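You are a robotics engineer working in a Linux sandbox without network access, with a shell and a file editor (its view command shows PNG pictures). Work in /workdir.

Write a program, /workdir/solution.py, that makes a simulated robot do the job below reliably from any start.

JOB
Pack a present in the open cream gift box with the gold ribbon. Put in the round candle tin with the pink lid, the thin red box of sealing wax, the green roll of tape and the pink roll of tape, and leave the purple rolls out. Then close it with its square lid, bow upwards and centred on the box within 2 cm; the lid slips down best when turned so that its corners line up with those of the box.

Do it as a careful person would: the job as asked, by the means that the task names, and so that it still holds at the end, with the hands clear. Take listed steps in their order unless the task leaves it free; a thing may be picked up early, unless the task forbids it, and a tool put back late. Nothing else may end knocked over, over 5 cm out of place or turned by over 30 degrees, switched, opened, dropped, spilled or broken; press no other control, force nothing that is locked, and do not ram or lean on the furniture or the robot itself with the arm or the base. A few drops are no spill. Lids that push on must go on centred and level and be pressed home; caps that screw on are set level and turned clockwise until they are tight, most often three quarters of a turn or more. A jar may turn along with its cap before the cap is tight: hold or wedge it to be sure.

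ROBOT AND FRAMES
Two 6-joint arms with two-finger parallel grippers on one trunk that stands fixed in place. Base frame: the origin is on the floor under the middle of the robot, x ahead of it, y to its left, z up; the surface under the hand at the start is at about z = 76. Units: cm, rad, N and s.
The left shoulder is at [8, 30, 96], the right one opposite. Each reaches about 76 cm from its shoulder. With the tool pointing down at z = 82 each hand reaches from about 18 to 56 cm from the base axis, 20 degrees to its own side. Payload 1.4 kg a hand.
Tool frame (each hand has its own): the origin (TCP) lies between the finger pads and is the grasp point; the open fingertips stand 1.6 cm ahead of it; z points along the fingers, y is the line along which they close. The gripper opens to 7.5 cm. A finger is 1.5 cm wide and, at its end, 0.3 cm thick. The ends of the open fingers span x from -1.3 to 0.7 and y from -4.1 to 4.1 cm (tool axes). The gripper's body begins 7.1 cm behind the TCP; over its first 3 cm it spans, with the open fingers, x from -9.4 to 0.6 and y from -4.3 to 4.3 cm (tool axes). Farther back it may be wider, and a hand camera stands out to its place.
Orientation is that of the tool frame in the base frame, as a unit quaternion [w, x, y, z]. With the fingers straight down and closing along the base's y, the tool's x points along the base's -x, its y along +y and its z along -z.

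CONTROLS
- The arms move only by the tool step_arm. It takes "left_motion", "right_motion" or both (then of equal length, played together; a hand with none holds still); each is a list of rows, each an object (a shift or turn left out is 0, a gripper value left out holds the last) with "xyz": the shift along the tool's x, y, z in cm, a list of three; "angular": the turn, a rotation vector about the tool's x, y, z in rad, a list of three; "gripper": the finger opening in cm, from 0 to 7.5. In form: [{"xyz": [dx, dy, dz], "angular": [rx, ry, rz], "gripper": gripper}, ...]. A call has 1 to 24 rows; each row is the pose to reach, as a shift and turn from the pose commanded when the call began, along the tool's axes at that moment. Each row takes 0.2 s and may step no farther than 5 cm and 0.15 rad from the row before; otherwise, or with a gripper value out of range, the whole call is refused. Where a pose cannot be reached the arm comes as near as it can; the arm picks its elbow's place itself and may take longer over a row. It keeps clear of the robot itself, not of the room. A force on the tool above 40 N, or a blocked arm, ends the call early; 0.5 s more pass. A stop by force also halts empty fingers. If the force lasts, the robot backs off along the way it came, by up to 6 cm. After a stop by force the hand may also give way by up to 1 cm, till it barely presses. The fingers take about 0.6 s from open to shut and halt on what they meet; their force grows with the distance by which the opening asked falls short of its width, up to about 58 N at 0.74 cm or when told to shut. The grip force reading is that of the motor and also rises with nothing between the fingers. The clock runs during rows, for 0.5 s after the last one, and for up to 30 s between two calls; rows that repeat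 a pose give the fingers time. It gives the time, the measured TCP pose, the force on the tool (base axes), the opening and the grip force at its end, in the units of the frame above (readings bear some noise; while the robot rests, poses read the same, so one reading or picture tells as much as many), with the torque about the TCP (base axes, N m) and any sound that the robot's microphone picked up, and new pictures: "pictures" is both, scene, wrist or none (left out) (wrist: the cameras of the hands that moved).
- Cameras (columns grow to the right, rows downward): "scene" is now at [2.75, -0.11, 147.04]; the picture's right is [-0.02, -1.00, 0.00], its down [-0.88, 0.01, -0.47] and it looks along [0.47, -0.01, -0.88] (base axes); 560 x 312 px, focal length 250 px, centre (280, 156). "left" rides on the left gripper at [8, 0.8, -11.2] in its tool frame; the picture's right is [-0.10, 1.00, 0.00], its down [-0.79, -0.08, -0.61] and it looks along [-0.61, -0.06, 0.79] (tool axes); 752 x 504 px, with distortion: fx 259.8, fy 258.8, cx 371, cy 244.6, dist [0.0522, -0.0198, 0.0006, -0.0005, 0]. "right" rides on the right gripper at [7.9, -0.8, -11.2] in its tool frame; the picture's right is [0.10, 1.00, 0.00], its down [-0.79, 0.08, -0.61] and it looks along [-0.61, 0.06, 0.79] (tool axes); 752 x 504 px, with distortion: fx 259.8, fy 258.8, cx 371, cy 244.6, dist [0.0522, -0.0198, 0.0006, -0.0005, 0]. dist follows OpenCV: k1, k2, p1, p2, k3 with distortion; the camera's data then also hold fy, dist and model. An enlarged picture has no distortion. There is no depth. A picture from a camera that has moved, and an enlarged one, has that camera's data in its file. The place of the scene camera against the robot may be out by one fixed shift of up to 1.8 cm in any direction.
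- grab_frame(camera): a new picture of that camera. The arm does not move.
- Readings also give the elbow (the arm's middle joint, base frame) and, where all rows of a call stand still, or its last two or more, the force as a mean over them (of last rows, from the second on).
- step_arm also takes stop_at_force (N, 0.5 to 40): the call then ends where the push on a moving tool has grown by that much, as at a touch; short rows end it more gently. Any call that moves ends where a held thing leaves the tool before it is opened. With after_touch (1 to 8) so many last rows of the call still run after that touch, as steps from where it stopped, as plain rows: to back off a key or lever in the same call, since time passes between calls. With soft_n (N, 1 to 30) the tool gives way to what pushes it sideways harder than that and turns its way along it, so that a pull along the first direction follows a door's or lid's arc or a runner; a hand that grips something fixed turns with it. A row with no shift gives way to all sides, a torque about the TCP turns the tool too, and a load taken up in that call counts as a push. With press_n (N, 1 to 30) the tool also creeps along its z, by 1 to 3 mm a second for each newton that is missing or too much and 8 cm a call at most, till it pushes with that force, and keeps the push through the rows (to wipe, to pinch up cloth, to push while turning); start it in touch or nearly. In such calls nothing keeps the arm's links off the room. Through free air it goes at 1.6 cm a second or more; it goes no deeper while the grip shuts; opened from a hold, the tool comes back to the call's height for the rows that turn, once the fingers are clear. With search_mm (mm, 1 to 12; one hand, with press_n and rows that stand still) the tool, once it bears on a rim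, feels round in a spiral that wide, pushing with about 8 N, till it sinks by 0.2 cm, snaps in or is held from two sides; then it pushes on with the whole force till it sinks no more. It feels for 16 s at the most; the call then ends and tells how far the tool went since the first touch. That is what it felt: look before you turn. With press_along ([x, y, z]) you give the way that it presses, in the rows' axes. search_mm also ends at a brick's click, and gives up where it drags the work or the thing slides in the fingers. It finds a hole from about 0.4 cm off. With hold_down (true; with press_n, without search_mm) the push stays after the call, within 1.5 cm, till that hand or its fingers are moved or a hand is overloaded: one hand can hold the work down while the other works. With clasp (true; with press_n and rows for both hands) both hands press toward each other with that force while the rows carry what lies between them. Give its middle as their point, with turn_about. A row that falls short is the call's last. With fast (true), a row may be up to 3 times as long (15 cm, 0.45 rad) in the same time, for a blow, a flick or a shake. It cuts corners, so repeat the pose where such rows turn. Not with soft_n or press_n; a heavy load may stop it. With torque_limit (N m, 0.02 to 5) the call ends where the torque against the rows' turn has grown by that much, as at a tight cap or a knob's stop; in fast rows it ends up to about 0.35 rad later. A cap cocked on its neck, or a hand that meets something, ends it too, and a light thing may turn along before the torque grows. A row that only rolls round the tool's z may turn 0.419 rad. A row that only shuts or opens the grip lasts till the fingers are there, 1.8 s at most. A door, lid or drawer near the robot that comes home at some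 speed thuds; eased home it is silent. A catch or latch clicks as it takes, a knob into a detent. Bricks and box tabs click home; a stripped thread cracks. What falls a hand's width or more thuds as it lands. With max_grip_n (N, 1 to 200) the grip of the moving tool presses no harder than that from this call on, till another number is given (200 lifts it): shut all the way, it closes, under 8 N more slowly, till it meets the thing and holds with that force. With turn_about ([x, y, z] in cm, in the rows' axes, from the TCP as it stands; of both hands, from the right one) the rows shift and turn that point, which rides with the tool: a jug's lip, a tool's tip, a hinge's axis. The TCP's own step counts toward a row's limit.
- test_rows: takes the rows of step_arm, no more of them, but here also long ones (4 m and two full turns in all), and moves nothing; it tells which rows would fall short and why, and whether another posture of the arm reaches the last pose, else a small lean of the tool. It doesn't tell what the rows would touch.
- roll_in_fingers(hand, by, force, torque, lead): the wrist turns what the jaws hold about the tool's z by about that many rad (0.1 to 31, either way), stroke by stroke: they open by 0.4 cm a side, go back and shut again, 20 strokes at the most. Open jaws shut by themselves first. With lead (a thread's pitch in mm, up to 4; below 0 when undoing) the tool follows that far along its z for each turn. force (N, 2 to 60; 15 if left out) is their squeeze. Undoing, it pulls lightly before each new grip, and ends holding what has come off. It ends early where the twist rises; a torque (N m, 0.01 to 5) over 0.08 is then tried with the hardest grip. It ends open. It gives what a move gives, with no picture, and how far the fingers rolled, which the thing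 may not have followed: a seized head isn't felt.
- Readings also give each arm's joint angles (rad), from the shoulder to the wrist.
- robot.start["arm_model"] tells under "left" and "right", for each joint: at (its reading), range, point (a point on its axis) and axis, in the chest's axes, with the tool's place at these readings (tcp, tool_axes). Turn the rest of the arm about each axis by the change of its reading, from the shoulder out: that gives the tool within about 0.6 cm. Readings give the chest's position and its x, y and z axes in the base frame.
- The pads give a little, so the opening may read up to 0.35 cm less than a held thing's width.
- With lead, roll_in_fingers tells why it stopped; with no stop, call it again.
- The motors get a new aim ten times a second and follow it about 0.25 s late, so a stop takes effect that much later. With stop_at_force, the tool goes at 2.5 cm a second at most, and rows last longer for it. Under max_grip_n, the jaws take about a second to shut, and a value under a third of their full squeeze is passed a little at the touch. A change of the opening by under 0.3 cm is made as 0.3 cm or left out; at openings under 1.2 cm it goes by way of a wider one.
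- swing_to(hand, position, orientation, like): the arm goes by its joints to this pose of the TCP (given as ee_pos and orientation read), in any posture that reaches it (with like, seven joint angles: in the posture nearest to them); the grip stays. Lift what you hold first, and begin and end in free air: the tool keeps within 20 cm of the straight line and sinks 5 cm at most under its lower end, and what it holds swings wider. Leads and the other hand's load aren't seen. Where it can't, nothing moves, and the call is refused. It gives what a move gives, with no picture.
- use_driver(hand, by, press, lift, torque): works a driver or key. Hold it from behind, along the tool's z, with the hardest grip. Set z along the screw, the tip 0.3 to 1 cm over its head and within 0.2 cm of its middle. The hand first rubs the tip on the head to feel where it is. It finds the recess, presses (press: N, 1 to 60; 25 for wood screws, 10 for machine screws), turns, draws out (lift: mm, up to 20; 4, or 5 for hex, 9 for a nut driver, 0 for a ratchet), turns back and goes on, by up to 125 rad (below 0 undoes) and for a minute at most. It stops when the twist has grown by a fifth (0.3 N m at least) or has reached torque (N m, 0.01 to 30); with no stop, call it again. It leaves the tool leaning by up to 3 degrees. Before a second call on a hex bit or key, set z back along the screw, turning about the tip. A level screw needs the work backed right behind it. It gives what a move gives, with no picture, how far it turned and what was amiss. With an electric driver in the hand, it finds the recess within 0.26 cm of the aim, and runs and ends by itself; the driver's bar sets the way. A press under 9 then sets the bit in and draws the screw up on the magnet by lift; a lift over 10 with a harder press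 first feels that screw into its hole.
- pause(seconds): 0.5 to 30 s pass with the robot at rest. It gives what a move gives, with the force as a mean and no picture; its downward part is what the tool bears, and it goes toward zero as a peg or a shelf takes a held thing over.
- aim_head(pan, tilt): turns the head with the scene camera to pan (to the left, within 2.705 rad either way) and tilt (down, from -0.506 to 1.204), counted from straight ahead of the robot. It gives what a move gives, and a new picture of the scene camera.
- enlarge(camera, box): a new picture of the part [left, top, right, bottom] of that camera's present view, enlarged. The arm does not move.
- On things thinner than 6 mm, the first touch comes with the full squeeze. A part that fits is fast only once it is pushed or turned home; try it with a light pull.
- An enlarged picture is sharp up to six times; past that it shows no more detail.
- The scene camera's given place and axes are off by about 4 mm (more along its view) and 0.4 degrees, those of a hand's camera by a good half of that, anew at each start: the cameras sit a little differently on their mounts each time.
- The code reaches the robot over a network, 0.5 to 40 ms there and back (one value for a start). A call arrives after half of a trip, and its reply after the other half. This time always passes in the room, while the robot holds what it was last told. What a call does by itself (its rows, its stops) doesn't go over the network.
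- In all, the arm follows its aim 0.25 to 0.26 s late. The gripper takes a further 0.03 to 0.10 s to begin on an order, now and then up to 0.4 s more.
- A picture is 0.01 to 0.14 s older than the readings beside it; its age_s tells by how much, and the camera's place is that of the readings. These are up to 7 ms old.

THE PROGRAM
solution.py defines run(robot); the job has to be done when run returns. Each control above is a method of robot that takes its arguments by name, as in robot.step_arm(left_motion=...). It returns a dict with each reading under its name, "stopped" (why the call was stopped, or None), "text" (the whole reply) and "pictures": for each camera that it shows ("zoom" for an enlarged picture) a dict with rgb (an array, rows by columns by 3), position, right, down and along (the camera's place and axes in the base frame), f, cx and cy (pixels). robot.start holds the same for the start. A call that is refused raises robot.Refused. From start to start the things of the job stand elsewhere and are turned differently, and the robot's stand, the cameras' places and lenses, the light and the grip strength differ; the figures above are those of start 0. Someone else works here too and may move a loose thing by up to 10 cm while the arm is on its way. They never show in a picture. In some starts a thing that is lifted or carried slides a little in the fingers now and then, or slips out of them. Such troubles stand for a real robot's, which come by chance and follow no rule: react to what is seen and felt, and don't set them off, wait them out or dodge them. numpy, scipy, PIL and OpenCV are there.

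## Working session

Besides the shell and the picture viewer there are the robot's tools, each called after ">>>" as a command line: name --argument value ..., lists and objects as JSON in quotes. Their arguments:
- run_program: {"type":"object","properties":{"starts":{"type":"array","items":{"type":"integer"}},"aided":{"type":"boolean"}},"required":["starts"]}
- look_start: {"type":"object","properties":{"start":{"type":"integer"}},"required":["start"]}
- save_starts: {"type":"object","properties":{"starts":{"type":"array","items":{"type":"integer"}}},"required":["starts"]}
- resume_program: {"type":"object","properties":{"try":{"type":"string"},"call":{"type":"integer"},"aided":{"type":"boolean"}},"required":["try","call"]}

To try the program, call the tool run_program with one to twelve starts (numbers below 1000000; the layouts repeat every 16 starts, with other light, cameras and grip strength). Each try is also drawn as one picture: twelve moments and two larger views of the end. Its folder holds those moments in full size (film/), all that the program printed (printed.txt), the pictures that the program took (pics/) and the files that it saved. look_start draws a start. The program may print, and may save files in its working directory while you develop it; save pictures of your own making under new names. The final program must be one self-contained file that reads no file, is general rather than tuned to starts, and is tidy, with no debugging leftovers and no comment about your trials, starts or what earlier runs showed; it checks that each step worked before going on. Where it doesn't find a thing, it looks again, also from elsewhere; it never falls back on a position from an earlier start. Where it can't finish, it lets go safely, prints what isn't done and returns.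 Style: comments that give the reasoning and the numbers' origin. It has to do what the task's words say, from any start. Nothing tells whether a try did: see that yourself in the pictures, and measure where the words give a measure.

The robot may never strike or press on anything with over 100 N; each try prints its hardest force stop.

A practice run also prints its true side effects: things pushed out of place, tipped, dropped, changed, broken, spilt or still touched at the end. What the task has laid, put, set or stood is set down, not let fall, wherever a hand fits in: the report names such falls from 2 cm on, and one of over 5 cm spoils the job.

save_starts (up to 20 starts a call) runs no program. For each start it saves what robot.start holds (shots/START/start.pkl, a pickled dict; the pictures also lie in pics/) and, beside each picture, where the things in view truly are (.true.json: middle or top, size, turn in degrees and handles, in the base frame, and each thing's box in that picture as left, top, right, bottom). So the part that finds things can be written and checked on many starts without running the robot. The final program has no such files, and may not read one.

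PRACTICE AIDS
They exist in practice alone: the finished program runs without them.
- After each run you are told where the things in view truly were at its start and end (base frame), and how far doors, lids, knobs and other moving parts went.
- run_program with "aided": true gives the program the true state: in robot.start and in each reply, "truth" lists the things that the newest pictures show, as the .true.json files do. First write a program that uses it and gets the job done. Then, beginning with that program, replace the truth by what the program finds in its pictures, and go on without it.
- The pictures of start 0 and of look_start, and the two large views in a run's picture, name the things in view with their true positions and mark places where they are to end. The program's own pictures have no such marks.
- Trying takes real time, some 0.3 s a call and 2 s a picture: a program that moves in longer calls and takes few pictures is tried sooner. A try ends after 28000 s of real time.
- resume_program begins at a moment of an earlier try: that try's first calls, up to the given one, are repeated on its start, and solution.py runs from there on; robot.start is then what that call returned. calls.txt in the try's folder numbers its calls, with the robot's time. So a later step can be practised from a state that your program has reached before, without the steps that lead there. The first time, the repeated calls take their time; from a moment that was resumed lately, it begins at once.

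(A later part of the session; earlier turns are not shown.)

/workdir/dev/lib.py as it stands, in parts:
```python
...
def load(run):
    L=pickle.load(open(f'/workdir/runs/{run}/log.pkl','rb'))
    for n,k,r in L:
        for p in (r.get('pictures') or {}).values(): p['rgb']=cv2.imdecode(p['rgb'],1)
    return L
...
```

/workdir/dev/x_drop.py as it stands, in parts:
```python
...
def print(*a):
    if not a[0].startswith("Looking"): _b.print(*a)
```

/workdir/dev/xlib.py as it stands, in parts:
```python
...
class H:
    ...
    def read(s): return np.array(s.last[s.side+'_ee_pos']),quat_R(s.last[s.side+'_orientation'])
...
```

View /tmp/a.png

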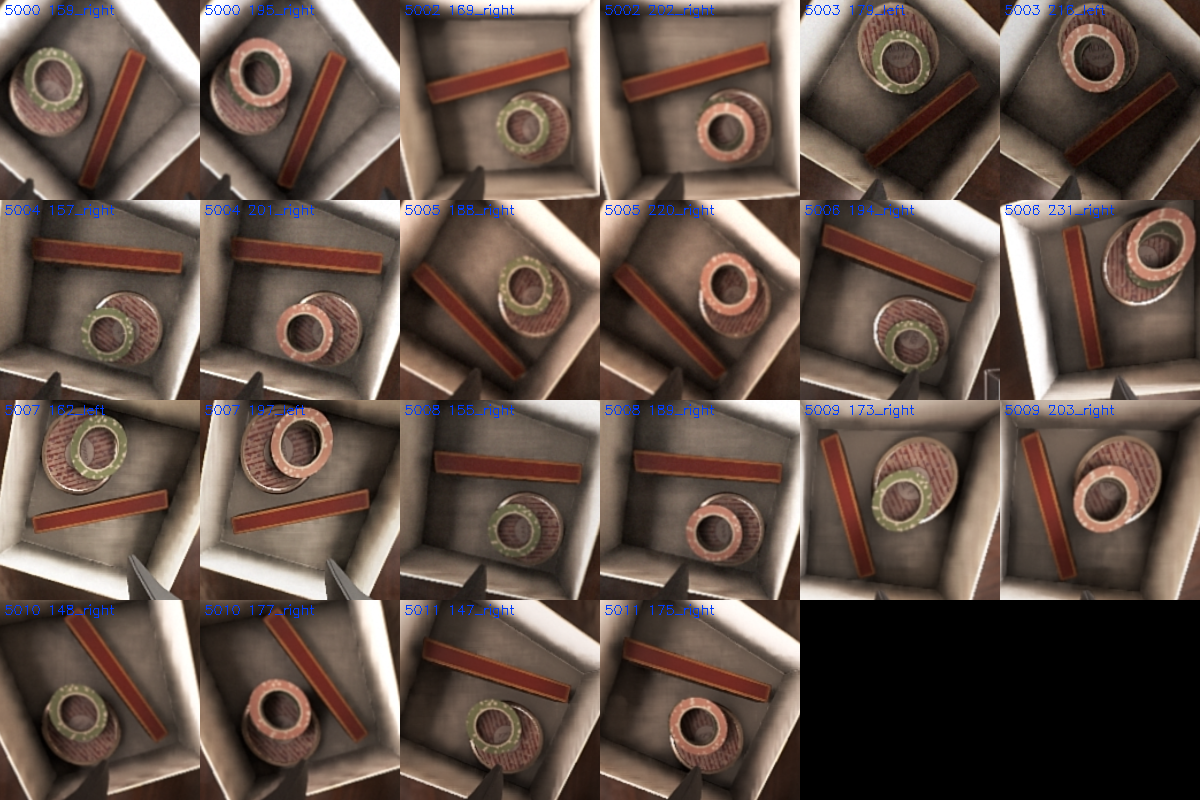

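```bash
cd /workdir && python3 -c "import ast;ast.parse(open('solution.py').read());print('ok')"; wc -l solution.py; grep -nE "open\(|pickle|truth|imwrite|\.save\(|start [0-9]+|trial" solution.py | head; sed -n 1,60p solution.py
```

```text
ok
1725 solution.py
594:        trials = np.stack(np.meshgrid(*[np.linspace(-span, span, 17)] * 3), -1).reshape(-1, 3)
595:        index = np.clip(np.round((16 - trials @ slope) * 4).astype(int), 0, len(offsets) - 1)
596:        seat = seat + trials[contrast[np.arange(len(at)), index].mean(1).argmax()]
605:# What may lie between the readings and the truth: an offset in each joint (the wrist's are the
858:        trials = np.clip(a + 0.7 * (b - c), low, high)
859:        herd, costs = np.vstack([herd[best], trials]), np.r_[costs[best], cost(trials)]
956:    def unpack(trials):  # a trial: x, y, yaw, two leans, height over its rest, and x, y of the way in
957:        centre = np.c_[trials[:, :2], np.zeros(len(trials))]
958:        rest, off_centre = rest_height(centre, packed), np.zeros(len(trials))
963:        axes = turn(trials[:, 2:3] * Z) @ turn(np.c_[trials[:, 3:5], np.zeros(len(trials))])
"""Pack four presents into the gift box and close it with its lid.

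Seeing. The things' sizes are known, so each is found by fitting its outline to the edges in a
picture, and told from its look-alikes by colour. The head's camera finds everything on the desk.

Calibrating. The arms' readings are out by several degrees, while the lid has under 2 mm of play.
So each hand first looks at the box and the lid from five postures and fits its joints' offsets.

Packing. The tin, the wax and the two tapes go in one by one. For each, the hand, the grasp and
the place in the box are chosen so that the gripper keeps clear of the walls and the thing can be
set down rather than dropped. A hand then looks into the box for it.

Closing. The lid is taken by the knot of its bow and goes on corner first. The head's camera then
checks that it sits level, centred and all the way down.

A step that finds something amiss (a thing moved, missed or slipped) raises Setback; a thing that
has slid far down in the fingers is put back first. The job then looks at the desk anew and goes
on with whatever is left to do.
"""
import contextlib
import copy

import cv2
import numpy as np
from scipy.spatial.transform import Rotation


# ---------------------------------------------------------------------------
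# Geometry. A pose is a 4 x 4 matrix; lengths are in cm, angles in rad.
# ---------------------------------------------------------------------------

X, Y, Z = np.eye(3)
DOWN = np.diag([-1.0, 1.0, -1.0])  # tool axes, fingers down, camera toward the robot


def turn(vector):
    return Rotation.from_rotvec(vector).as_matrix()


def pose(rotation=np.eye(3), position=(0, 0, 0)):
    rotation, position = np.asarray(rotation), np.asarray(position)
    T = np.zeros(np.broadcast_shapes(rotation.shape[:-2], position.shape[:-1]) + (4, 4))
    T[..., :3, :3], T[..., :3, 3], T[..., 3, 3] = rotation, position, 1
    return T


def inv(T):
    return pose(T[:3, :3].T, -T[:3, :3].T @ T[:3, 3])


def carry(T, points):
    """Points moved by one pose, or by each of a stack of poses."""
    if T.ndim == 3:
        return points @ T[:, :3, :3].swapaxes(1, 2) + T[:, None, :3, 3]
    return np.asarray(points, float) @ T[:3, :3].T + T[:3, 3]


def shifted(T, shift):
    return pose(T[..., :3, :3], T[..., :3, 3] + shift)
```

```bash
cd /workdir && cat dev/inbox.py; ls -d */ | head -30; d=$(find . -type d -path '*036*' -name '*5001*' | head -1); echo $d; cat $d/printed.txt; ls $d; ls $d/pics | grep png | tail -40
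```

```text
"""inbox.py RUN start:x,y ... : montage of the last two looks straight into the box"""
import sys, glob, json, numpy as np, cv2
run=sys.argv[1]; tiles=[]; S=200
for a in sys.argv[2:]:
    s,xy=a.split(':'); b=np.array([*map(float,xy.split(',')),80.0])
    d=f'/workdir/runs/{run}_start{s}'; looks=[]
    for f in sorted(glob.glob(d+'/pics/*_left.json')+glob.glob(d+'/pics/*_right.json')):
        c=json.load(open(f)); p=np.array(c['position']); v=b-(0,0,4)-p
        x,y,z=(v@np.array(c[k]) for k in ('right','down','along'))
        if abs(p[2]-105)<4.5 and np.hypot(*(p-b)[:2])<9 and abs(np.arctan2(y,z)+0.4)<0.17 and abs(x/z)<0.4: looks.append((f,c))
    for f,c in looks[-2:]:
        v=b-np.array(c['position']); x,y,z=(v@np.array(c[k]) for k in ('right','down','along'))
        u,w=c['cx']+c['f']*x/z, c['cy']+c['f']*y/z
        k=1.15; t=cv2.warpAffine(cv2.imread(f[:-4]+'png'),np.array([[k,0,S/2-k*u],[0,k,S/2-k*w]]),(S,S))
        cv2.putText(t,s+' '+f.split('/')[-1][:-5],(4,14),0,0.45,(255,60,0),1); tiles.append(t)
while len(tiles)%6: tiles.append(np.zeros_like(tiles[0]))
cv2.imwrite('/tmp/a.png',np.vstack([np.hstack(tiles[i:i+6]) for i in range(0,len(tiles),6)]))
__pycache__/
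dev/
keep/
pics/
runs/
shots/
src/
start0/
./runs/036_start5001
Looking again: the green tape isn't where it was
Looking again: stopped in row 5 (right hand): the held thing left the tool
Done: the four presents are in the box and its lid is on.
calls.txt
film
film.png
pics
printed.txt
solution.py
108_left.png
109_left.png
126_left.png
130_left.png
132_left.png
137_scene.png
138_zoom.png
139_zoom.png
140_zoom.png
141_zoom.png
142_zoom.png
145_left.png
147_left.png
154_left.png
158_left.png
175_left.png
179_left.png
181_left.png
189_left.png
194_left.png
208_left.png
212_right.png
214_right.png
216_right.png
222_right.png
224_right.png
230_scene.png
231_zoom.png
232_zoom.png
233_zoom.png
235_right.png
237_right.png
239_right.png
245_right.png
247_right.png
249_right.png
251_right.png
261_right.png
267_scene.png
268_zoom.png
```

```bash
cd /workdir && python3 - <<'E'
import cv2, numpy as np, json
d='runs/036_start5001/pics/'
names=['179_left','181_left','208_left','212_right','214_right','216_right','222_right','224_right','230_scene']
t=[]
for n in names:
    im=cv2.imread(d+n+'.png'); im=cv2.resize(im,(564,378)); cv2.putText(im,n,(4,18),0,0.6,(255,60,0),2); t.append(im)
    print(n, np.round(json.load(open(d+n+'.json'))['position'],1))
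cv2.imwrite('/tmp/b.png',np.vstack([np.hstack(t[i:i+3]) for i in (0,3,6)]))
E
```

```text
179_left [30.   2.2 89.5]
181_left [29.6  2.1 84.8]
208_left [ 55.3   1.2 108.5]
212_right [38.8  5.2 95.6]
214_right [ 32.1 -38.6  89.4]
216_right [ 31.9 -38.6  84.8]
222_right [ 32.  -38.7  82.3]
224_right [ 31.7 -38.6  85.1]
230_scene [  3.4  -0.4 147.7]
```

View /tmp/b.png

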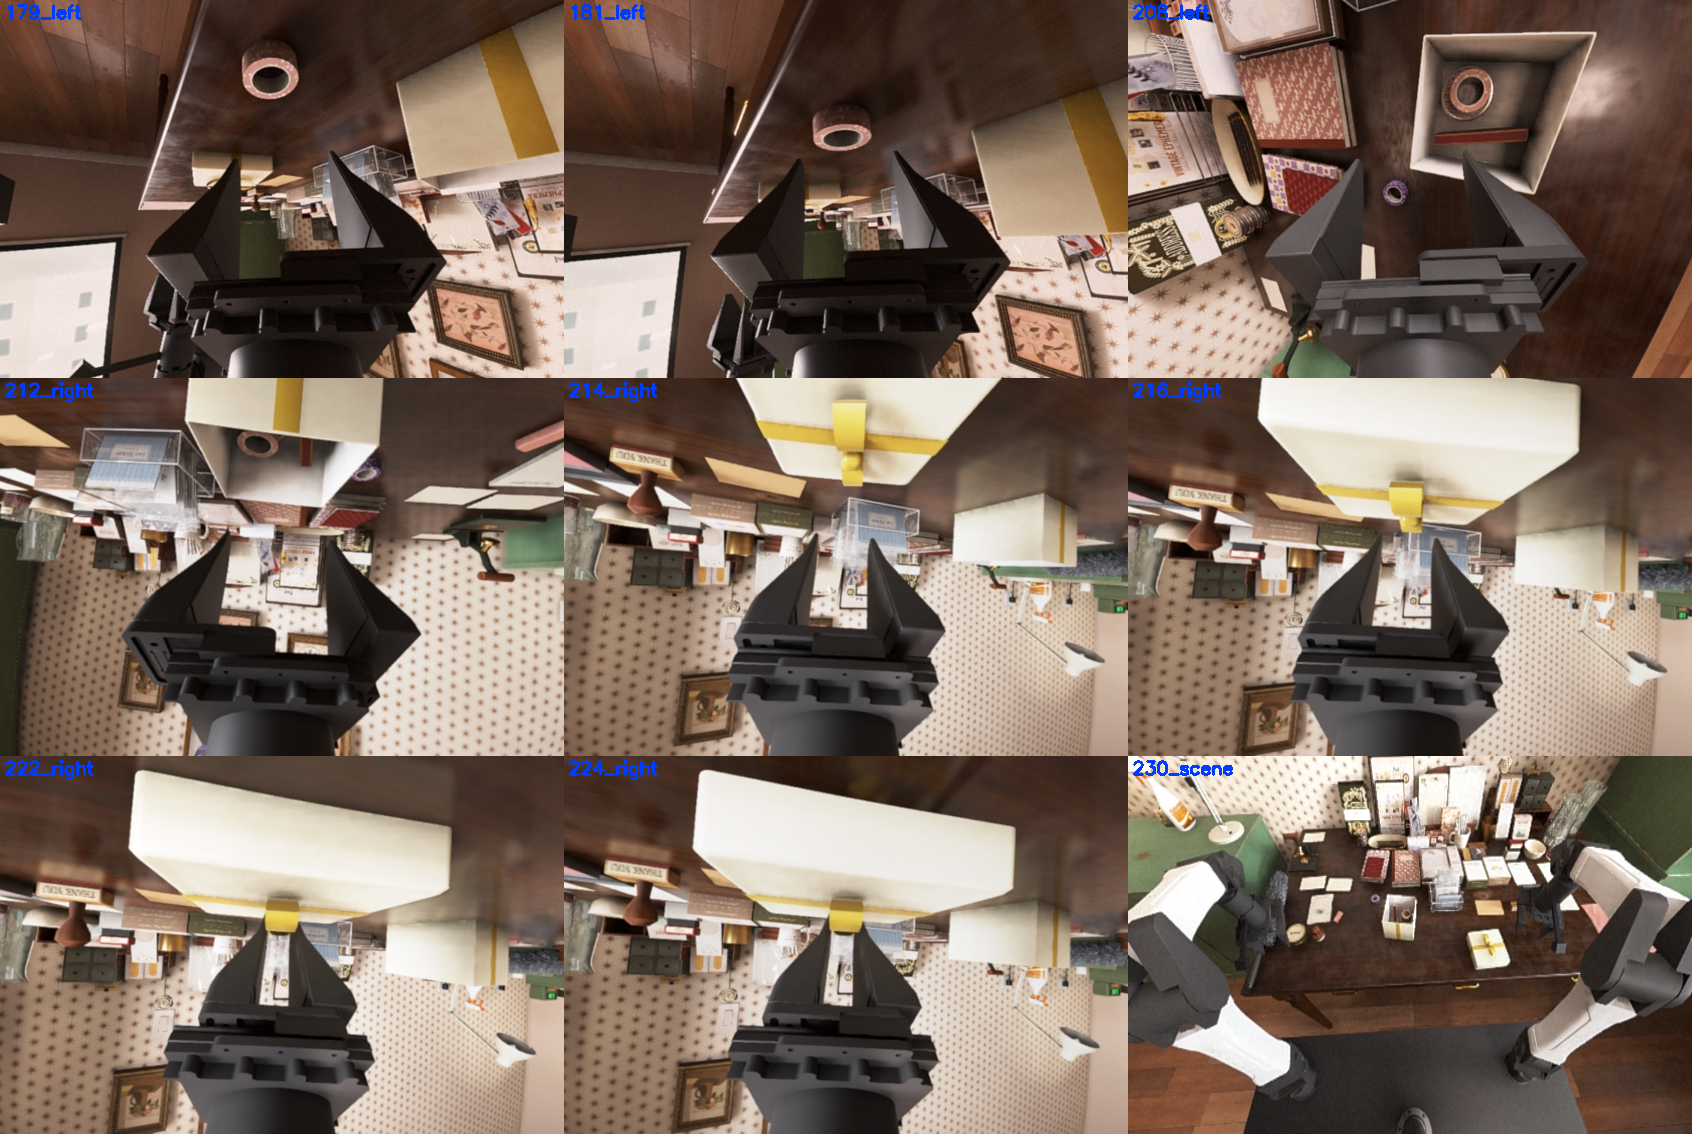

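View /workdir/runs/036_start5001/film.png

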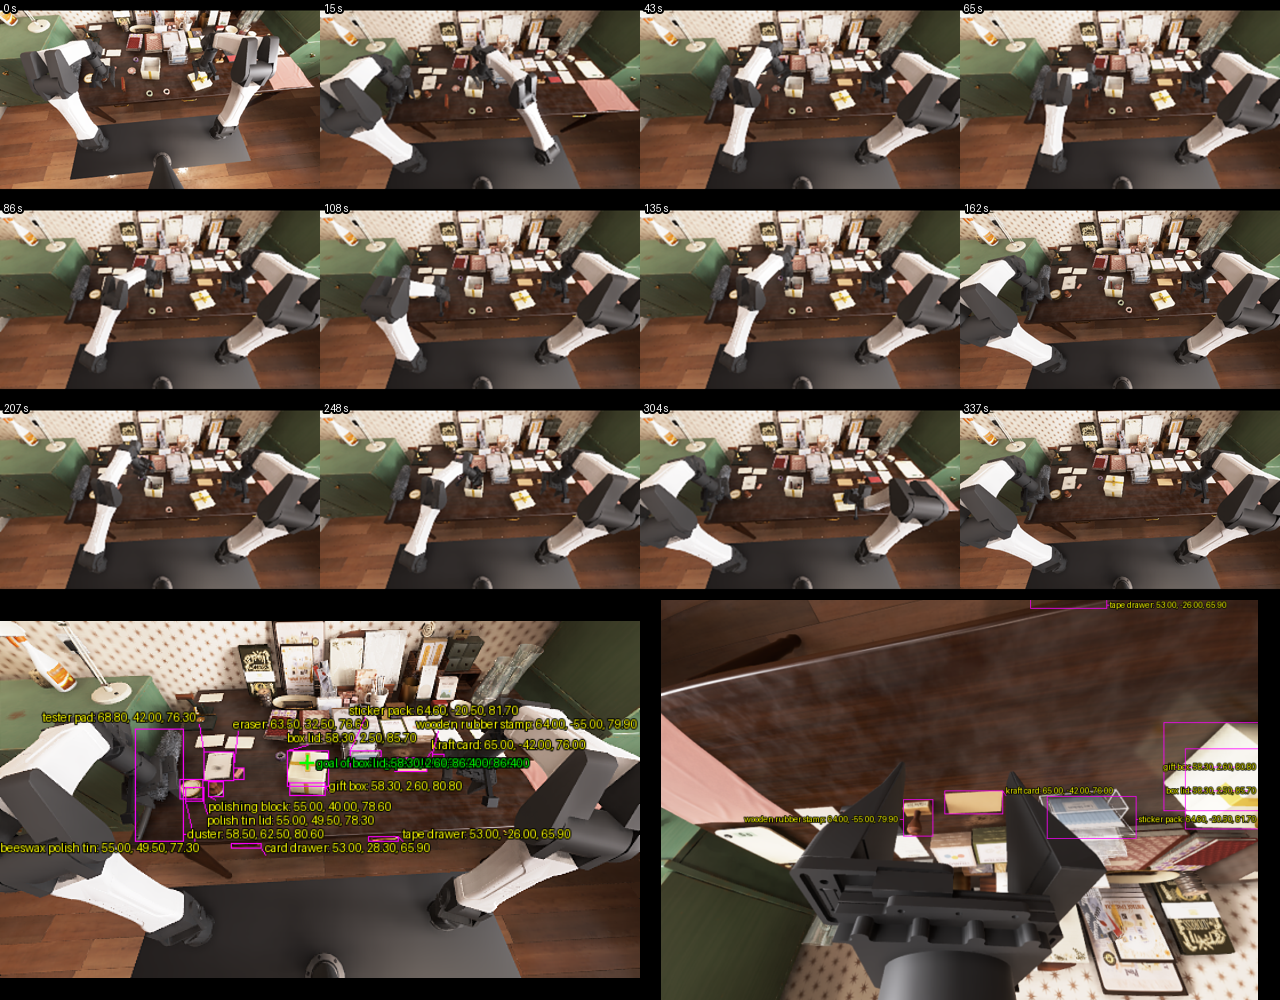

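```bash
cd /workdir && python3 - <<'E'
import cv2, numpy as np
d='runs/036_start5001/pics/'
t=[cv2.resize(cv2.imread(d+n+'.png')[10:290,340:660],None,fx=2,fy=2) for n in ('175_left','208_left')]
cv2.imwrite('/tmp/c.png',np.hstack(t))
E
for d in runs/035_start* runs/036_start*; do echo "== $d"; cat $d/printed.txt; done
```

```text
== runs/035_start4012
Looking again: the right hand's camera didn't find the box where it was
Done: the four presents are in the box and its lid is on.
== runs/035_start4013
Done: the four presents are in the box and its lid is on.
== runs/035_start4014
Done: the four presents are in the box and its lid is on.
== runs/035_start4015
Done: the four presents are in the box and its lid is on.
== runs/035_start4016
Looking again: stopped in row 4 (left hand): the held thing left the tool
Looking again: stopped in row 4 (left hand): the held thing left the tool
Looking again: stopped in row 4 (left hand): the held thing left the tool
Looking again: stopped in row 4 (left hand): the held thing left the tool
Done: the four presents are in the box and its lid is on.
== runs/035_start4017
Looking again: the lid isn't where it was
Done: the four presents are in the box and its lid is on.
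== runs/035_start4018
Done: the four presents are in the box and its lid is on.
== runs/035_start4019
Done: the four presents are in the box and its lid is on.
== runs/035_start4020
Done: the four presents are in the box and its lid is on.
== runs/035_start4021
Done: the four presents are in the box and its lid is on.
== runs/035_start4022
Done: the four presents are in the box and its lid is on.
== runs/035_start4023
Done: the four presents are in the box and its lid is on.
== runs/036_start5000
Done: the four presents are in the box and its lid is on.
== runs/036_start5001
Looking again: the green tape isn't where it was
Looking again: stopped in row 5 (right hand): the held thing left the tool
Done: the four presents are in the box and its lid is on.
== runs/036_start5002
Done: the four presents are in the box and its lid is on.
== runs/036_start5003
Looking again: stopped in row 4 (left hand): the held thing left the tool
Done: the four presents are in the box and its lid is on.
== runs/036_start5004
Looking again: the pink tape isn't where it was
Done: the four presents are in the box and its lid is on.
== runs/036_start5005
Looking again: the sealing wax slid down in the fingers
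Done: the four presents are in the box and its lid is on.
== runs/036_start5006
Looking again: the gift box isn't where it was
Looking again: stopped in row 4 (right hand): the held thing left the tool
Done: the four presents are in the box and its lid is on.
== runs/036_start5007
Looking again: the lid isn't where it was
Done: the four presents are in the box and its lid is on.
== runs/036_start5008
Done: the four presents are in the box and its lid is on.
== runs/036_start5009
Done: the four presents are in the box and its lid is on.
== runs/036_start5010
Done: the four presents are in the box and its lid is on.
== runs/036_start5011
Looking again: the lid slipped out of the fingers
Done: the four presents are in the box and its lid is on.
```

View /tmp/c.png

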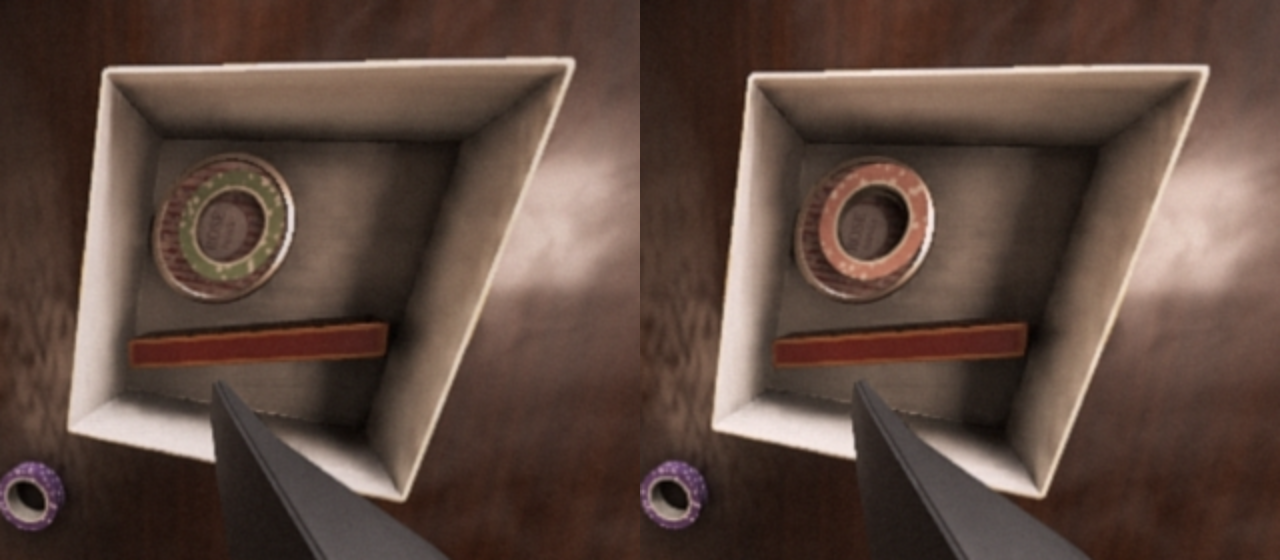

